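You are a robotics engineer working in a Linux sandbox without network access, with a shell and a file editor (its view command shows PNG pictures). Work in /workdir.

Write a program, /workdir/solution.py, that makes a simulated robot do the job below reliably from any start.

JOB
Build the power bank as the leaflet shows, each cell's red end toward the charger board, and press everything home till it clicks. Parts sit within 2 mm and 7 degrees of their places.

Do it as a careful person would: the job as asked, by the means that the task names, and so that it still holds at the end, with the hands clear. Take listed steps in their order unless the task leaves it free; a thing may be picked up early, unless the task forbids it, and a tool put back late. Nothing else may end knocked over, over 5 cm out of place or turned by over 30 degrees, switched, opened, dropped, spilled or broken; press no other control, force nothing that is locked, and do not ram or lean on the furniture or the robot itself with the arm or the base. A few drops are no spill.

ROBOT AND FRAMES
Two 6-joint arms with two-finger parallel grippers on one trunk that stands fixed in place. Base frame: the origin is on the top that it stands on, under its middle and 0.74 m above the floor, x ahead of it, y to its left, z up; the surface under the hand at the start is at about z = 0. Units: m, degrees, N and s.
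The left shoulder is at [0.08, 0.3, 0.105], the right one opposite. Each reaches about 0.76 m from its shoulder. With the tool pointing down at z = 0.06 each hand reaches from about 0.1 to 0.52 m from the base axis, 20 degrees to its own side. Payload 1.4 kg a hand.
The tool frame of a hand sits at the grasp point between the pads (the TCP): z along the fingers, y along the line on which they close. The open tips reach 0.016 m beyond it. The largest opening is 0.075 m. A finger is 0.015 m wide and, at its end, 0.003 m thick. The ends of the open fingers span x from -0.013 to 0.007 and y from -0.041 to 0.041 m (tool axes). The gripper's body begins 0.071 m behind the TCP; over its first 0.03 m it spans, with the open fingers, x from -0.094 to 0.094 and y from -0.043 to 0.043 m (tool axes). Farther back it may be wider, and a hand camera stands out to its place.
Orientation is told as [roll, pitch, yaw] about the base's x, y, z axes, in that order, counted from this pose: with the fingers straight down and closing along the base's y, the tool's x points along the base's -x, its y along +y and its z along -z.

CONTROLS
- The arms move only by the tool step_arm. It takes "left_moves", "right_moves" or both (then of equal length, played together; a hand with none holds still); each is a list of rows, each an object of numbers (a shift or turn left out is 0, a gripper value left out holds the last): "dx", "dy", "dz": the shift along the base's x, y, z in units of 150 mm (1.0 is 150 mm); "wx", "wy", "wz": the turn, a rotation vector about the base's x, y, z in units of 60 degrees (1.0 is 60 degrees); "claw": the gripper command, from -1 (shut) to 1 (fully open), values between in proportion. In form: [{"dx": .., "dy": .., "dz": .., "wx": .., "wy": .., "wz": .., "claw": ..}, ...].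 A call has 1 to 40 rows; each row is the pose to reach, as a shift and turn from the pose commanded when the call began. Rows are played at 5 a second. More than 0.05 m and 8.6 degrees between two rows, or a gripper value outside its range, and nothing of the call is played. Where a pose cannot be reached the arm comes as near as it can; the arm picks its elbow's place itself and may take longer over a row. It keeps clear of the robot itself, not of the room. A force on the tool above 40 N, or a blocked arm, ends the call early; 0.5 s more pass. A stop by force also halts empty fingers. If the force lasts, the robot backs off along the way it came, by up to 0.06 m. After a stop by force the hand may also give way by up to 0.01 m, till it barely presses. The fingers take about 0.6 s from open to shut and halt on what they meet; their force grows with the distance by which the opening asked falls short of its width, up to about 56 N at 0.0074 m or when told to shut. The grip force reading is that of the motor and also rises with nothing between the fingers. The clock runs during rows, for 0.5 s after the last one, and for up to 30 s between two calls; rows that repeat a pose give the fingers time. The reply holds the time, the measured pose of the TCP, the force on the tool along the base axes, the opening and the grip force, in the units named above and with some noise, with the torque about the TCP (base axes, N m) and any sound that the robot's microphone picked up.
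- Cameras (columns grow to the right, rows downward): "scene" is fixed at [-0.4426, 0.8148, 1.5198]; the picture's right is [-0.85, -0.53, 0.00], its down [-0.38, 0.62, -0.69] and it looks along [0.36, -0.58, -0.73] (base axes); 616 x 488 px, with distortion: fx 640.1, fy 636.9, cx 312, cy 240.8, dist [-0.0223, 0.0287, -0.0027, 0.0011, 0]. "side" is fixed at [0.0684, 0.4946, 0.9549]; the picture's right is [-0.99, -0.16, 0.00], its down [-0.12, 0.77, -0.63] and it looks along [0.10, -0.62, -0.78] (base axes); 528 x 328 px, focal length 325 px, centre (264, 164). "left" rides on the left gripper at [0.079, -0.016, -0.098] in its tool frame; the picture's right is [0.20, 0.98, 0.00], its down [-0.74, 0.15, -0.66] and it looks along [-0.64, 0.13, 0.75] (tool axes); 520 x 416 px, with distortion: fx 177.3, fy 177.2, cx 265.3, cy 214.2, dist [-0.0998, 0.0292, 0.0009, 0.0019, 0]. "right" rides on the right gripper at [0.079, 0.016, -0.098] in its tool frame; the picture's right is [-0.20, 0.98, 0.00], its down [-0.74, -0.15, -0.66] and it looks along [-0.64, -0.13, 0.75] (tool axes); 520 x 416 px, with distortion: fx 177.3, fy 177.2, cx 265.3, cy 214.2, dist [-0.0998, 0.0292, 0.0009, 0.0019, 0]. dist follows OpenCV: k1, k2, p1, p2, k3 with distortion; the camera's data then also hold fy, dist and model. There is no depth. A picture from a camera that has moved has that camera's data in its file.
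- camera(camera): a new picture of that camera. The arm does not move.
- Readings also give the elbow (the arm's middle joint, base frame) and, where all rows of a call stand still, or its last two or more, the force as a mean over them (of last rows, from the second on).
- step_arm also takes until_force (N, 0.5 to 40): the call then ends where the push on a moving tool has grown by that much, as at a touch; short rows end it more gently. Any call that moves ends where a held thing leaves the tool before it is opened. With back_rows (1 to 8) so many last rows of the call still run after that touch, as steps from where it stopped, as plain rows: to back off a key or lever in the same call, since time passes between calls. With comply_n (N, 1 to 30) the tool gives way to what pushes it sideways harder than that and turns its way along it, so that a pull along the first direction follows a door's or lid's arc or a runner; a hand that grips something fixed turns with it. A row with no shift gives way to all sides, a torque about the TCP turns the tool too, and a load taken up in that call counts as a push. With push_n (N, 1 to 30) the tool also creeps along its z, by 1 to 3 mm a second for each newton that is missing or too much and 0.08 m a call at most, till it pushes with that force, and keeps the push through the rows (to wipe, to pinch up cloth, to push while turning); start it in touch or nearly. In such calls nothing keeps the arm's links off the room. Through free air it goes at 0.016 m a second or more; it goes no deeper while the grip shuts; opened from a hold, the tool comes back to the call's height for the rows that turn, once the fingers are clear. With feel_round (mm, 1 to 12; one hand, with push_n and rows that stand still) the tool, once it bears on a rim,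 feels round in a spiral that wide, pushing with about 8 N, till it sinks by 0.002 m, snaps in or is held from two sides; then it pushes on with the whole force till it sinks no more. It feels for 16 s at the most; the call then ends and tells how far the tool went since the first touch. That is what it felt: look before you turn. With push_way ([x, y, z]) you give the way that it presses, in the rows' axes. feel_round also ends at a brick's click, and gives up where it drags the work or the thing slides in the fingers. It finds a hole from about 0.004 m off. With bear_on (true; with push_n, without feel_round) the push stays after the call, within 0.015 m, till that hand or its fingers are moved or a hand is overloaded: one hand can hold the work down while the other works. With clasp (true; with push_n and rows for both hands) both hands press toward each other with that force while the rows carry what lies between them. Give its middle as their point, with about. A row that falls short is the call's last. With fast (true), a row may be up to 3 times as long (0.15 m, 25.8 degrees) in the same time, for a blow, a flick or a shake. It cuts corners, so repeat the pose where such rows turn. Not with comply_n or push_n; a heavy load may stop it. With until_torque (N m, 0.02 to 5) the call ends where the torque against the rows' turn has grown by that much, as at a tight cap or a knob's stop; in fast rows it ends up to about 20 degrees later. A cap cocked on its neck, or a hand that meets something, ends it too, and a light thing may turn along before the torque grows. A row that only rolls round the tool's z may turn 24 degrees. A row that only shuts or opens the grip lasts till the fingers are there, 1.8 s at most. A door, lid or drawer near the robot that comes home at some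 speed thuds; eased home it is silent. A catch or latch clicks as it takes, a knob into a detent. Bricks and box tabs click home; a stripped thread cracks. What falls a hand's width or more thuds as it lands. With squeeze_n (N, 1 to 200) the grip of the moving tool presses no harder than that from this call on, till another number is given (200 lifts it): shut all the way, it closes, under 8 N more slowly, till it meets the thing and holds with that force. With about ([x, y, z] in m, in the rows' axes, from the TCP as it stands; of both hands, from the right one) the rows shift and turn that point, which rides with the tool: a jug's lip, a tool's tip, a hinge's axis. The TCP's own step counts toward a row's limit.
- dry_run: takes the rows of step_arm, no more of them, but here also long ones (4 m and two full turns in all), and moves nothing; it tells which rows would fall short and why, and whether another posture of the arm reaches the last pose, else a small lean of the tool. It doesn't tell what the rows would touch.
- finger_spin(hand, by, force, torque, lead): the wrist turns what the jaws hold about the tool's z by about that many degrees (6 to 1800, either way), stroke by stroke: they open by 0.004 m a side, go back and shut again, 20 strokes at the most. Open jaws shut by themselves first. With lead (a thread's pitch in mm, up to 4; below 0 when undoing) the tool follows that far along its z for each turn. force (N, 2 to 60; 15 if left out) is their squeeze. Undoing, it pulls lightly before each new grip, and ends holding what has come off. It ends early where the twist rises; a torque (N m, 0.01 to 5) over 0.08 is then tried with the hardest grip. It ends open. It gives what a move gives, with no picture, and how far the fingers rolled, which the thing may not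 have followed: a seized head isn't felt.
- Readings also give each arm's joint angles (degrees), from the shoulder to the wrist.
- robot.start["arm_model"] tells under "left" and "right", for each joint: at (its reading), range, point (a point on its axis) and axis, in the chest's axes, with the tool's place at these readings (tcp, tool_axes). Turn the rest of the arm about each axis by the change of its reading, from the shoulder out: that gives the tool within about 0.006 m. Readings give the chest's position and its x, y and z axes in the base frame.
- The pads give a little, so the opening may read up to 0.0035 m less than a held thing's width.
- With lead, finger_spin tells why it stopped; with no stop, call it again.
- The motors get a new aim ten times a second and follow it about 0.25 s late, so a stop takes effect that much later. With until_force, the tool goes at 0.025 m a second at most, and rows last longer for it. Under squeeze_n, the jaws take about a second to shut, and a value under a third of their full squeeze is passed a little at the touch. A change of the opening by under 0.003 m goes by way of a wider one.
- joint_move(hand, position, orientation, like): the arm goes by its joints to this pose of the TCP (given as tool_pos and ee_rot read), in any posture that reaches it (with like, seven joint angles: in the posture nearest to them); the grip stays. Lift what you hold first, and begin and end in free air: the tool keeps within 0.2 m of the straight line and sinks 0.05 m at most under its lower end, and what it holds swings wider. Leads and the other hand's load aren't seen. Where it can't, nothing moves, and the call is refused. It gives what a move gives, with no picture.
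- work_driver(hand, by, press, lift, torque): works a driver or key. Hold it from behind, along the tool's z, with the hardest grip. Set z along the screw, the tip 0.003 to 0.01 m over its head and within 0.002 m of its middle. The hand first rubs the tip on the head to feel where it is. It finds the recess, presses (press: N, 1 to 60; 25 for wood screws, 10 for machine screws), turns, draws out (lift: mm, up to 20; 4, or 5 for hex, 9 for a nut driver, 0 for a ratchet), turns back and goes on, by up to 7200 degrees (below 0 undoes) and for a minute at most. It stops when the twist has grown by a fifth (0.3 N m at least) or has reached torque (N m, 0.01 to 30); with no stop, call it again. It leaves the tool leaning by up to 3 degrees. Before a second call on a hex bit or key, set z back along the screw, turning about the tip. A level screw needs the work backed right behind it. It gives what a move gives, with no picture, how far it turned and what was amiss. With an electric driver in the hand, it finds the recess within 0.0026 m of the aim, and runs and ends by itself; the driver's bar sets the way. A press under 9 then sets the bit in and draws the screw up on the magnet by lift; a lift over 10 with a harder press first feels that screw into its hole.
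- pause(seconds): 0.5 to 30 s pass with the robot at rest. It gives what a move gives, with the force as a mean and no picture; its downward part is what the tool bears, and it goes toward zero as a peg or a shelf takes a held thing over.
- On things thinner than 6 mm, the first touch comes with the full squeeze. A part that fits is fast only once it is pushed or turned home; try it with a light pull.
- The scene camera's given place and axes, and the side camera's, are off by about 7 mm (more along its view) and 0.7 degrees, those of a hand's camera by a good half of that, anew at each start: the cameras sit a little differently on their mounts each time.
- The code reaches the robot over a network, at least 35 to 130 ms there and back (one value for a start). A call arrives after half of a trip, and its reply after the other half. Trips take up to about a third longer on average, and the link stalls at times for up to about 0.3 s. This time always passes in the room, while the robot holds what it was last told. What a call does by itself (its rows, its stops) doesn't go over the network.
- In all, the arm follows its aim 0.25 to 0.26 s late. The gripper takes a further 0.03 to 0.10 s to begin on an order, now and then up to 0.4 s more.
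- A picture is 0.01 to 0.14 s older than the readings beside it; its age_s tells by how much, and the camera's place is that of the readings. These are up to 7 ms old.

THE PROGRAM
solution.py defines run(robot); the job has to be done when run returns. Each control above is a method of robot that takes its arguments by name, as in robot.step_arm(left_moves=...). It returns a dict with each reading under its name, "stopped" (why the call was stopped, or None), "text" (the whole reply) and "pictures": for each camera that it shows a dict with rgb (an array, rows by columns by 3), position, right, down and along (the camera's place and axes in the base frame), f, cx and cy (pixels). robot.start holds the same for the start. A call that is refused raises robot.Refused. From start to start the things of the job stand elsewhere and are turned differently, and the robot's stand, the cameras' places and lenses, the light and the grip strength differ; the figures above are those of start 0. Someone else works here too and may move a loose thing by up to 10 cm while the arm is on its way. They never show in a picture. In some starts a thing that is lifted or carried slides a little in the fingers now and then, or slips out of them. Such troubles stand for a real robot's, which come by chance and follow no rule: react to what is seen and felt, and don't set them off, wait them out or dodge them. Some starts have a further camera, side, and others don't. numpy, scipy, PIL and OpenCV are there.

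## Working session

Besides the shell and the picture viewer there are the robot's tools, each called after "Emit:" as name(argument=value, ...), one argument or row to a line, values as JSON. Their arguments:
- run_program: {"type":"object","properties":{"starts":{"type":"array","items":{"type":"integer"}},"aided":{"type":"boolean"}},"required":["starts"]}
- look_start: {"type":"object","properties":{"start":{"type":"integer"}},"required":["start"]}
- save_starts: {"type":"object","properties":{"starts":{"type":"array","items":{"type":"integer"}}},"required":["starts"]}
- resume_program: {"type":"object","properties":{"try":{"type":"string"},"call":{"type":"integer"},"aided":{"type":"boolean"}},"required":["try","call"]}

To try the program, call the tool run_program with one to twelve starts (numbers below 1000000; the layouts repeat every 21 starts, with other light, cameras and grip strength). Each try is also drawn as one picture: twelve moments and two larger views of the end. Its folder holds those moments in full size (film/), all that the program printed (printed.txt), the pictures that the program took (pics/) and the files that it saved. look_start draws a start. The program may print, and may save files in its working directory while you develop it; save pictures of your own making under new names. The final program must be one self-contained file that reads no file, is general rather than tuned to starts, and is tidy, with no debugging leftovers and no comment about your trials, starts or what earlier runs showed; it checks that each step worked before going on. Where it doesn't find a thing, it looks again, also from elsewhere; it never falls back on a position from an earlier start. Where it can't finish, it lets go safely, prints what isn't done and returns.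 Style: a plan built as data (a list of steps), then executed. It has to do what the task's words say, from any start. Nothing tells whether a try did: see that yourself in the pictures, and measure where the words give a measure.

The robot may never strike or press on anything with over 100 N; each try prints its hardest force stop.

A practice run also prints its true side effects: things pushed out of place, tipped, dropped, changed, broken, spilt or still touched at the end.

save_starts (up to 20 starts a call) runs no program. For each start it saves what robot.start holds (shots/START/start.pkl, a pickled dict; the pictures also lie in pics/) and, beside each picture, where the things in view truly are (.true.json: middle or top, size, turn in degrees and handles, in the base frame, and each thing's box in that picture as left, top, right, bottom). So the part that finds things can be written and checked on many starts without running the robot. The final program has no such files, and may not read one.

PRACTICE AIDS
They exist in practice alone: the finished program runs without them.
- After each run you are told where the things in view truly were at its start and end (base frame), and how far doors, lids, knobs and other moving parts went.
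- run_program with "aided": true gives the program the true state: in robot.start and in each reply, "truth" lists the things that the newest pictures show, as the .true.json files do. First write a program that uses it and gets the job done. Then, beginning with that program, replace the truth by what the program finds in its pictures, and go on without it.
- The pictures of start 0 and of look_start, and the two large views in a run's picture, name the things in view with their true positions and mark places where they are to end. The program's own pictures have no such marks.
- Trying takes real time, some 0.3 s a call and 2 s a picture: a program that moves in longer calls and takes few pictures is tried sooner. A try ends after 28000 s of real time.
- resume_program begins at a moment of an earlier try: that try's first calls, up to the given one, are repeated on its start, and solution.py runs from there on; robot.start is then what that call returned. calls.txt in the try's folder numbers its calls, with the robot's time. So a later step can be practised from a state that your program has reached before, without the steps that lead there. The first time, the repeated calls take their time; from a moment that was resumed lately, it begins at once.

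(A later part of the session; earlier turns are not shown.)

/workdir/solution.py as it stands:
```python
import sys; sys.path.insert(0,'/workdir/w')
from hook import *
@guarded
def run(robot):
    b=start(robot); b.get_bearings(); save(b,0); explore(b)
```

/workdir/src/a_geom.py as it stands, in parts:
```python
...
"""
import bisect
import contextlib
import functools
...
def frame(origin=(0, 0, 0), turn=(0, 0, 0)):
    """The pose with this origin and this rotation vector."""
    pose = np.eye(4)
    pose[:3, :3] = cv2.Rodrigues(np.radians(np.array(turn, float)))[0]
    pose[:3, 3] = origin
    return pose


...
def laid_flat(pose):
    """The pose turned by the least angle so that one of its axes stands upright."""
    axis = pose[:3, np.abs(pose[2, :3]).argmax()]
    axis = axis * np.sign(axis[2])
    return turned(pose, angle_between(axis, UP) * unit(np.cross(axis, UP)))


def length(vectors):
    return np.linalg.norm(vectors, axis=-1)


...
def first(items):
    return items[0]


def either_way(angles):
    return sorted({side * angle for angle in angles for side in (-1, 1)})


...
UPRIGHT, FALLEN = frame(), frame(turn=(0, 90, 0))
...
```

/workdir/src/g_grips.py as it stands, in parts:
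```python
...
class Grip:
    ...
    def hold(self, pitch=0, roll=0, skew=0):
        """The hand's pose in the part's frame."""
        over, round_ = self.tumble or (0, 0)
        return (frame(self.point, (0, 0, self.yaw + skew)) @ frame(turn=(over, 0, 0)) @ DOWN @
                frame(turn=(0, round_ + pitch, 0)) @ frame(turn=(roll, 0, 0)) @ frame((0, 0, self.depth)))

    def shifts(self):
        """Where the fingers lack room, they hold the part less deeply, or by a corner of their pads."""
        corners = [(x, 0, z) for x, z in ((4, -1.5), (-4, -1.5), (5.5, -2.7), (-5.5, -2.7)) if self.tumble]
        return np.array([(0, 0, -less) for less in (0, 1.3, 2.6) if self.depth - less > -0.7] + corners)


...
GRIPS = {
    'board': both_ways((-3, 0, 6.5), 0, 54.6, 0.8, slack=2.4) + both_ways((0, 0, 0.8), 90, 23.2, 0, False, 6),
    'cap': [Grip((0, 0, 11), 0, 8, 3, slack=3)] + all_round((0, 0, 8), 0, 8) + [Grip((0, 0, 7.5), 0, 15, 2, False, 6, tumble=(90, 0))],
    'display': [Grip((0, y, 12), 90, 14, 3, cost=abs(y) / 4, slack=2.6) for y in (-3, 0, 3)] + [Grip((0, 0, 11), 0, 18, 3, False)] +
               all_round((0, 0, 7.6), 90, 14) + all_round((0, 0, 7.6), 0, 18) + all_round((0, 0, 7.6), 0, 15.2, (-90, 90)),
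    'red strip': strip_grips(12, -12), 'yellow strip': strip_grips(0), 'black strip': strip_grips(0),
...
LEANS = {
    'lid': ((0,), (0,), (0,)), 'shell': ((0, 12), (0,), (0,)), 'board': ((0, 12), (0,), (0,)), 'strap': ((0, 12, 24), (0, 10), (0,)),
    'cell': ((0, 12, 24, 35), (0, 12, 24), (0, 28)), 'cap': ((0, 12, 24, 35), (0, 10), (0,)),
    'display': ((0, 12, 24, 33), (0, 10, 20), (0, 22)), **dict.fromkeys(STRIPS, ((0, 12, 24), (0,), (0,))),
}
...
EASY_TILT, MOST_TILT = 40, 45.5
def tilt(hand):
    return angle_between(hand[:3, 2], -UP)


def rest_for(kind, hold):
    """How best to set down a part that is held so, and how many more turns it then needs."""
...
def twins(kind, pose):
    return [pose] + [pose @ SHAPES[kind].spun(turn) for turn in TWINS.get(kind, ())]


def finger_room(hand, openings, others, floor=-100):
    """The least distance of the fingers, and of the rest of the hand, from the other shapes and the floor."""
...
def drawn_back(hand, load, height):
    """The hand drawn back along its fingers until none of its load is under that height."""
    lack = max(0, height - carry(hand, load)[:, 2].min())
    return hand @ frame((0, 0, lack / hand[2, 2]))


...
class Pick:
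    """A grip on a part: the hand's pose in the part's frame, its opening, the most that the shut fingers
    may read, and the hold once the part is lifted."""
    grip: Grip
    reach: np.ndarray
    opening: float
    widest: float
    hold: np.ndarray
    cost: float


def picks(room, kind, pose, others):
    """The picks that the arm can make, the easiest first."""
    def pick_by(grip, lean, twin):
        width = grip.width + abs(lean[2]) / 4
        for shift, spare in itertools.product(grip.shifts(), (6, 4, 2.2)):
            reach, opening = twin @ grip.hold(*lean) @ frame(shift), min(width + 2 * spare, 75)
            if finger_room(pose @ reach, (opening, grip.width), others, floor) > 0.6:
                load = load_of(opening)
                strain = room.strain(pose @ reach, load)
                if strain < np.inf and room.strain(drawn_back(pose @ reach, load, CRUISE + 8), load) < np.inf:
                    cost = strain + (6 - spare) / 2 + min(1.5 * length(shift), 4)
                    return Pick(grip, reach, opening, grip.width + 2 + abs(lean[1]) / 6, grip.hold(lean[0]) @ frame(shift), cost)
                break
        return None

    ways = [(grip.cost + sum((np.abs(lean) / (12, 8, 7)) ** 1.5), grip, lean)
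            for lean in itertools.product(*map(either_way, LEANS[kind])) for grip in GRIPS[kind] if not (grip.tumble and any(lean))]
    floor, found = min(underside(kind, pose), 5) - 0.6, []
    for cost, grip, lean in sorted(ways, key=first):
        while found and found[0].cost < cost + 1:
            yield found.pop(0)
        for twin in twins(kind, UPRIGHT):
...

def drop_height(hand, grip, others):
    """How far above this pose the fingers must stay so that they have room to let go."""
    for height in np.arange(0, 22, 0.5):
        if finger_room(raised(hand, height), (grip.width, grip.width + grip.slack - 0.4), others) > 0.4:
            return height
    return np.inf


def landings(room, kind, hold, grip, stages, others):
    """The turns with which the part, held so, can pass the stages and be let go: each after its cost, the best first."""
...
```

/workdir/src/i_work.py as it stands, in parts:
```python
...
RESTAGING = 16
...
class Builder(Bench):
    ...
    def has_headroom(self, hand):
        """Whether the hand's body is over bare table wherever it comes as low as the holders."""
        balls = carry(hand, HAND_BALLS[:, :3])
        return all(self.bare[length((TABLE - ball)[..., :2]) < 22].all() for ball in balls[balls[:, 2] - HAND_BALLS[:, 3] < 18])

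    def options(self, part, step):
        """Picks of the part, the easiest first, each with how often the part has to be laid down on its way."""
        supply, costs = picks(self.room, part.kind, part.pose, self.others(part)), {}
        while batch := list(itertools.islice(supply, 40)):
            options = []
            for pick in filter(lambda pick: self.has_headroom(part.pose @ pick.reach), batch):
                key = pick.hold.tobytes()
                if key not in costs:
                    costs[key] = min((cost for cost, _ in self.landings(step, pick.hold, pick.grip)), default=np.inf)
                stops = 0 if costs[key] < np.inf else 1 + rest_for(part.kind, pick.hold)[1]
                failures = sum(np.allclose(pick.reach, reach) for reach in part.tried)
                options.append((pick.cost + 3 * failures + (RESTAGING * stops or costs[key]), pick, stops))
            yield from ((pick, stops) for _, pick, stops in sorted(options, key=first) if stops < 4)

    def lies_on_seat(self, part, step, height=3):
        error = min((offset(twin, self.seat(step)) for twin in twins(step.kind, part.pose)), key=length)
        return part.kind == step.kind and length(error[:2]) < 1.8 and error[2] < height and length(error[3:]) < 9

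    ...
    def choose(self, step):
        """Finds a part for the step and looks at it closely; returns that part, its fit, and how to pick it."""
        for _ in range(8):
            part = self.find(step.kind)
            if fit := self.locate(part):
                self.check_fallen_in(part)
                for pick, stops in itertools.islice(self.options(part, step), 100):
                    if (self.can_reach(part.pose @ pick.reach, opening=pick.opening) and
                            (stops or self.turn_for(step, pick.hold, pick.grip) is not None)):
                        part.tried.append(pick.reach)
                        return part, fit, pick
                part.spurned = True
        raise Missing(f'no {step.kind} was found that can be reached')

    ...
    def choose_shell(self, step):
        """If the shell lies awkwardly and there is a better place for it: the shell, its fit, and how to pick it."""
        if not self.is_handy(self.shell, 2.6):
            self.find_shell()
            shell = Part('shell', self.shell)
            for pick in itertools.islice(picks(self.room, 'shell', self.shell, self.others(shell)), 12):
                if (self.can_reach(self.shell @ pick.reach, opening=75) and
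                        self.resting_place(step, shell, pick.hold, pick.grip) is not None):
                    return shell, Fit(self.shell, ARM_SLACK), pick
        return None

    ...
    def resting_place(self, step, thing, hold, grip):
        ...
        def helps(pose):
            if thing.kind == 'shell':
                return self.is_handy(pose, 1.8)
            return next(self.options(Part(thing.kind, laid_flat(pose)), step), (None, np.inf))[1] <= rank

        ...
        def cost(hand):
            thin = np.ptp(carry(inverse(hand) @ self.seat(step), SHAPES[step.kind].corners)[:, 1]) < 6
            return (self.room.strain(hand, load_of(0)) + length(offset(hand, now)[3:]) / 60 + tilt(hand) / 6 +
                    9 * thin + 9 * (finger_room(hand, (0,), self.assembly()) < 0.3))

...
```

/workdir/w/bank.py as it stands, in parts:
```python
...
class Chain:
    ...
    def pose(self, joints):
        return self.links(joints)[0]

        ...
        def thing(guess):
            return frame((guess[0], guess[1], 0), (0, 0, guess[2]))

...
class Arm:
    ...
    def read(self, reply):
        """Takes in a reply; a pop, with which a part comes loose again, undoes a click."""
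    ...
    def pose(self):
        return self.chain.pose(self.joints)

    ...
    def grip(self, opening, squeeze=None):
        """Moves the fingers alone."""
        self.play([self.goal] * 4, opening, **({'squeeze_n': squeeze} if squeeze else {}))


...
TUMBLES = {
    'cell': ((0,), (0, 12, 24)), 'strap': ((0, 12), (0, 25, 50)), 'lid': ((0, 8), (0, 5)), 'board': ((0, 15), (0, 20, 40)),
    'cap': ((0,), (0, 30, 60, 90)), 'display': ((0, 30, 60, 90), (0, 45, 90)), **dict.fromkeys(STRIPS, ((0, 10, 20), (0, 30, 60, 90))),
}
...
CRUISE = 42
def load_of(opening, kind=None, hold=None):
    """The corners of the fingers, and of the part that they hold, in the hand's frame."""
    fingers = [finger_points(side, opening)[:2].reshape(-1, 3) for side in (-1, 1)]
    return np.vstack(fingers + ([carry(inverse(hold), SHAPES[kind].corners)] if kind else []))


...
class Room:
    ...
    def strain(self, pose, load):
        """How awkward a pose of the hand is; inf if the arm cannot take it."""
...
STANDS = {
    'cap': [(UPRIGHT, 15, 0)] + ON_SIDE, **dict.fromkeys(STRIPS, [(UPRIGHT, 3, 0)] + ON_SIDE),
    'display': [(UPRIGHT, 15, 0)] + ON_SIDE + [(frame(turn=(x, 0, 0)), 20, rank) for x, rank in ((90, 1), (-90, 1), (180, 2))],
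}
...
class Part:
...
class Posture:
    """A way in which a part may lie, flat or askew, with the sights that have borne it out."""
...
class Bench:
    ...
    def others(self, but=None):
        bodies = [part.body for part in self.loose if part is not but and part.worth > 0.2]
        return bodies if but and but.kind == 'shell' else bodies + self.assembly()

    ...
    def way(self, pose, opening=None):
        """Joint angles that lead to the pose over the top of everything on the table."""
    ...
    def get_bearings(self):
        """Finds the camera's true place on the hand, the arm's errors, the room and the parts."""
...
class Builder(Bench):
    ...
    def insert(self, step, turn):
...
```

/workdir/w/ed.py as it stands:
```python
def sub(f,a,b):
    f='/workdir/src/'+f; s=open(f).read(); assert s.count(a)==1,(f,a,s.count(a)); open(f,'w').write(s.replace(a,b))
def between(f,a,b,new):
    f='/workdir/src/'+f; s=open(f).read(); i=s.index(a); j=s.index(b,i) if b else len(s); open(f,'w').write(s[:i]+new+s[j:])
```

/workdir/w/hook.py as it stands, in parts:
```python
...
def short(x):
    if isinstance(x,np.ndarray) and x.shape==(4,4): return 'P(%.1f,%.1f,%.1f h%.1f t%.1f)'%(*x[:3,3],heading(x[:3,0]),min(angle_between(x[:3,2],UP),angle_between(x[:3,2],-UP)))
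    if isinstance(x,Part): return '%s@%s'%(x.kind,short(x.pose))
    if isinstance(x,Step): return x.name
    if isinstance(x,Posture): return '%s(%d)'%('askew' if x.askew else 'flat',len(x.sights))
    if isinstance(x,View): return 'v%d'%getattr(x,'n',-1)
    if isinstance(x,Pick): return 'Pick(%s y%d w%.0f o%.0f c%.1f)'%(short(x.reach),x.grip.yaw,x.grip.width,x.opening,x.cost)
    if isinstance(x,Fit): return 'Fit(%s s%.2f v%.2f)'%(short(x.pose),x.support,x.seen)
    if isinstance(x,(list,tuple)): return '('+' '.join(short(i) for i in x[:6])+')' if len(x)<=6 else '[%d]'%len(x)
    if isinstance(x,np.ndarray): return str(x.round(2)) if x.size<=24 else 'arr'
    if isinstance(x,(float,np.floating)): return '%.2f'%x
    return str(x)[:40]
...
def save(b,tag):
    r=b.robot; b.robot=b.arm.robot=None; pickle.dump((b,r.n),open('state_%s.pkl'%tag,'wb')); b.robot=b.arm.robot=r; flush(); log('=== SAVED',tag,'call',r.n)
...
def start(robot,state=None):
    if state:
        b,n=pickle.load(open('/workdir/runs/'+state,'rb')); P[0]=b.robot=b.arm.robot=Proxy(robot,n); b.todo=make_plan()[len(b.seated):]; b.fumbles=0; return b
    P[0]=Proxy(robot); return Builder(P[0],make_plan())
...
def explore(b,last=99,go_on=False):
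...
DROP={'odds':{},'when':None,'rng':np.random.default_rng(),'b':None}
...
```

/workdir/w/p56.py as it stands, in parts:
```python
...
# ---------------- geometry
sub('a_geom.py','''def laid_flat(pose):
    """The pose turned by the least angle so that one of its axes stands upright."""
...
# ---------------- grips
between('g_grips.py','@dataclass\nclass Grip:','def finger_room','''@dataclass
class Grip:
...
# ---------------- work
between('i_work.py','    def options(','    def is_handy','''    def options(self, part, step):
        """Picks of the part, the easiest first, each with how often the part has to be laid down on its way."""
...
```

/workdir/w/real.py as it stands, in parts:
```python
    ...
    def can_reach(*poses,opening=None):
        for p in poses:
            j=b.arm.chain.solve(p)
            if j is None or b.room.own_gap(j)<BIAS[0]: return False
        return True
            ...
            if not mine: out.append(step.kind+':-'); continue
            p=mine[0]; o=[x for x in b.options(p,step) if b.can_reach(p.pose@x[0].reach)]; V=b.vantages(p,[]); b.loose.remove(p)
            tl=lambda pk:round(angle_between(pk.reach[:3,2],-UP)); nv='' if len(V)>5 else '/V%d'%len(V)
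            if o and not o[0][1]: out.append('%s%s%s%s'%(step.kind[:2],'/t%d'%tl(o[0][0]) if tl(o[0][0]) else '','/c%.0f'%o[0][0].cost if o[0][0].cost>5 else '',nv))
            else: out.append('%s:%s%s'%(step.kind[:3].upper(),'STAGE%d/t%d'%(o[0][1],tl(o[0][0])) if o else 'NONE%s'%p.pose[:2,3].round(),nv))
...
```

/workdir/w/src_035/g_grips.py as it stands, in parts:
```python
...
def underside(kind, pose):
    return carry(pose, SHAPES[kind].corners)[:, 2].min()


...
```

```bash
cd /workdir/w; cat > p57.py <<'E'
from ed import *
sub('a_geom.py',"    return np.linalg.norm(vectors, axis=-1)\n","    return np.sqrt(np.einsum('...i,...i', vectors, vectors))\n")
sub('a_geom.py','''def either_way(''','''def cheapest_first(candidates, rate, backlog=30):
    """The rated options, the cheapest first. Each candidate begins with the least that it can cost, which rises;
    its rating is a list of options that begin with their cost."""
    rated = []
    for candidate in candidates:
        while rated and (rated[0][0] < candidate[0] + 1 or len(rated) > backlog):
            yield rated.pop(0)
        rated = sorted(rated + rate(*candidate), key=first)
    yield from rated


def either_way(''')
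sub('a_geom.py',"import bisect\n","")
between('g_grips.py','    hold: np.ndarray\n    cost: float','def drop_height','''    hold: np.ndarray


def picks(room, kind, pose, others):
    """The picks that the arm can make, each after its cost, the easiest first."""
    def rate(cost, grip, lean, twin):
        reach, width = twin @ grip.hold(*lean), grip.width + abs(lean[2]) / 4
        if tilt(pose @ reach) > EASY_TILT + 3:
            return []
        for shift, spare in itertools.product(grip.shifts(), (6, 4, 2.2)):
            hand, opening = pose @ reach @ frame(shift), min(width + 2 * spare, 75)
            if finger_room(hand, (opening, grip.width), others, floor) > 0.6:
                load = load_of(opening)
                cost += room.strain(hand, load) + (6 - spare) / 2 + min(1.5 * length(shift), 4)
                pick = Pick(grip, reach @ frame(shift), opening, grip.width + 2 + abs(lean[1]) / 6, grip.hold(lean[0]) @ frame(shift))
                return [(cost, pick)] if cost < np.inf and room.strain(drawn_back(hand, load, CRUISE + 8), load) < np.inf else []
        return []

    floor, turns = min(underside(kind, pose), 5) - 0.6, twins(kind, UPRIGHT)
    ways = [(grip.cost + sum((np.abs(lean) / (12, 8, 7)) ** 1.5), grip, lean)
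            for lean in itertools.product(*map(either_way, LEANS[kind])) for grip in GRIPS[kind] if not (grip.tumble and any(lean))]
    return cheapest_first(((*way, twin) for way in sorted(ways, key=first) for twin in turns), rate)


''')
between('i_work.py','    def options(','    def lies_on_seat','''    def options(self, part, step):
        """Picks of the part, the easiest first: the cost, the pick, and how often the part has to be laid down on its way."""
        def rate(cost, pick):
            key = pick.hold.tobytes()
            if key not in costs:
                costs[key] = min((cost for cost, _ in self.landings(step, pick.hold, pick.grip)), default=np.inf)
            stops = 0 if costs[key] < np.inf else 1 + rest_for(part.kind, pick.hold)[1]
            cost += 3 * sum(np.allclose(pick.reach, reach) for reach in part.tried) + (RESTAGING * stops or costs[key])
            return [(cost, pick, stops)] if stops < 4 and self.has_headroom(part.pose @ pick.reach) else []

        costs = {}
        return cheapest_first(picks(self.room, part.kind, part.pose, self.others(part)), rate)

''')
sub('i_work.py',"for pick, stops in itertools.islice(self.options(part, step), 100):","for _, pick, stops in itertools.islice(self.options(part, step), 100):")
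sub('i_work.py',"for pick in itertools.islice(picks(self.room, 'shell'","for _, pick in itertools.islice(picks(self.room, 'shell'")
sub('i_work.py',"return next(self.options(Part(thing.kind, laid_flat(pose)), step), (None, np.inf))[1] <= rank","return next(self.options(Part(thing.kind, laid_flat(pose)), step), [np.inf])[-1] <= rank")
E
python p57.py && sh mk.sh; sed -i "s/ c%.1f)'%(short(x.reach),x.grip.yaw,x.grip.width,x.opening,x.cost)/ %s)'%(short(x.reach),x.grip.yaw,x.grip.width,x.opening,x.grip.tumble)/" hook.py
python - <<'E'
s=open('real.py').read()
s=s.replace("o=[x for x in b.options(p,step) if b.can_reach(p.pose@x[0].reach)]","o=list(itertools.islice(((x[1],x[2],x[0]) for x in itertools.islice(b.options(p,step),100) if b.can_reach(p.pose@x[1].reach)),1))").replace("o[0][0].cost if o[0][0].cost>5","o[0][2] if o[0][2]>6")
open('real.py','w').write(s)
E
time timeout 500 python real.py 038_start45 038_start42 038_start49 038_start58 | cut -c1-200
```

```text
038_start45 16s bo/c8 ca/t12 di re ye bl/t12/c9 ce/t17/c21 ce/t17/c13 ce/c8 ce ce/c8 cell:- st st/t12 li | extra [('cap', [432.0, -408.0], np.float64(0.08))]
038_start42 24s SHELL [ -1. -15.  56.][ 0.  0. 14.]0s bo/c8 ca/t36/c13 di re ye bl/c8 ce ce/c8 ce/t12/c9 ce ce/t12/c9 ce/t24/c18 st st li | extra []
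038_start49 39s bo/c9 CAP:STAGE1/t60 di/t20/c8 re ye/t12 bl/t24/c13 CEL:STAGE1/t12 ce/c8 ce/t12/c11 ce/t27/c16 ce/c7 CEL:STAGE1/t27 st/t10 st li | extra [('cap', [391.0, -126.0], np.float64(0.17)), ('
038_start58 28s SHELL [ 4. -7. 60.][ 0.  0. 14.]1s bo/c9 ca di re ye bl ce ce/c9 ce/t12/c15 ce ce/t12/c12 CEL:STAGE1/t24 st/t10 st/t10/c7 li | extra [('cap', [385.0, -229.0], np.float64(0.08)), ('blac
real	2m55.522s
user	2m55.356s
sys	0m0.564s
```

```bash
cd /workdir
cat > w/sol_drop.py <<'E'
import sys; sys.path.insert(0,'/workdir/w')
from hook import *
@guarded
def run(robot):
    DROP['odds']=dict(board=.4,cap=.5,display=.5,strip=.35,cell=.3,strap=.4,lid=.7)
    b=start(robot); b.get_bearings(); save(b,0); explore(b,go_on=True)
E
cp w/sol_drop.py solution.py
```

```text
(no output)
```

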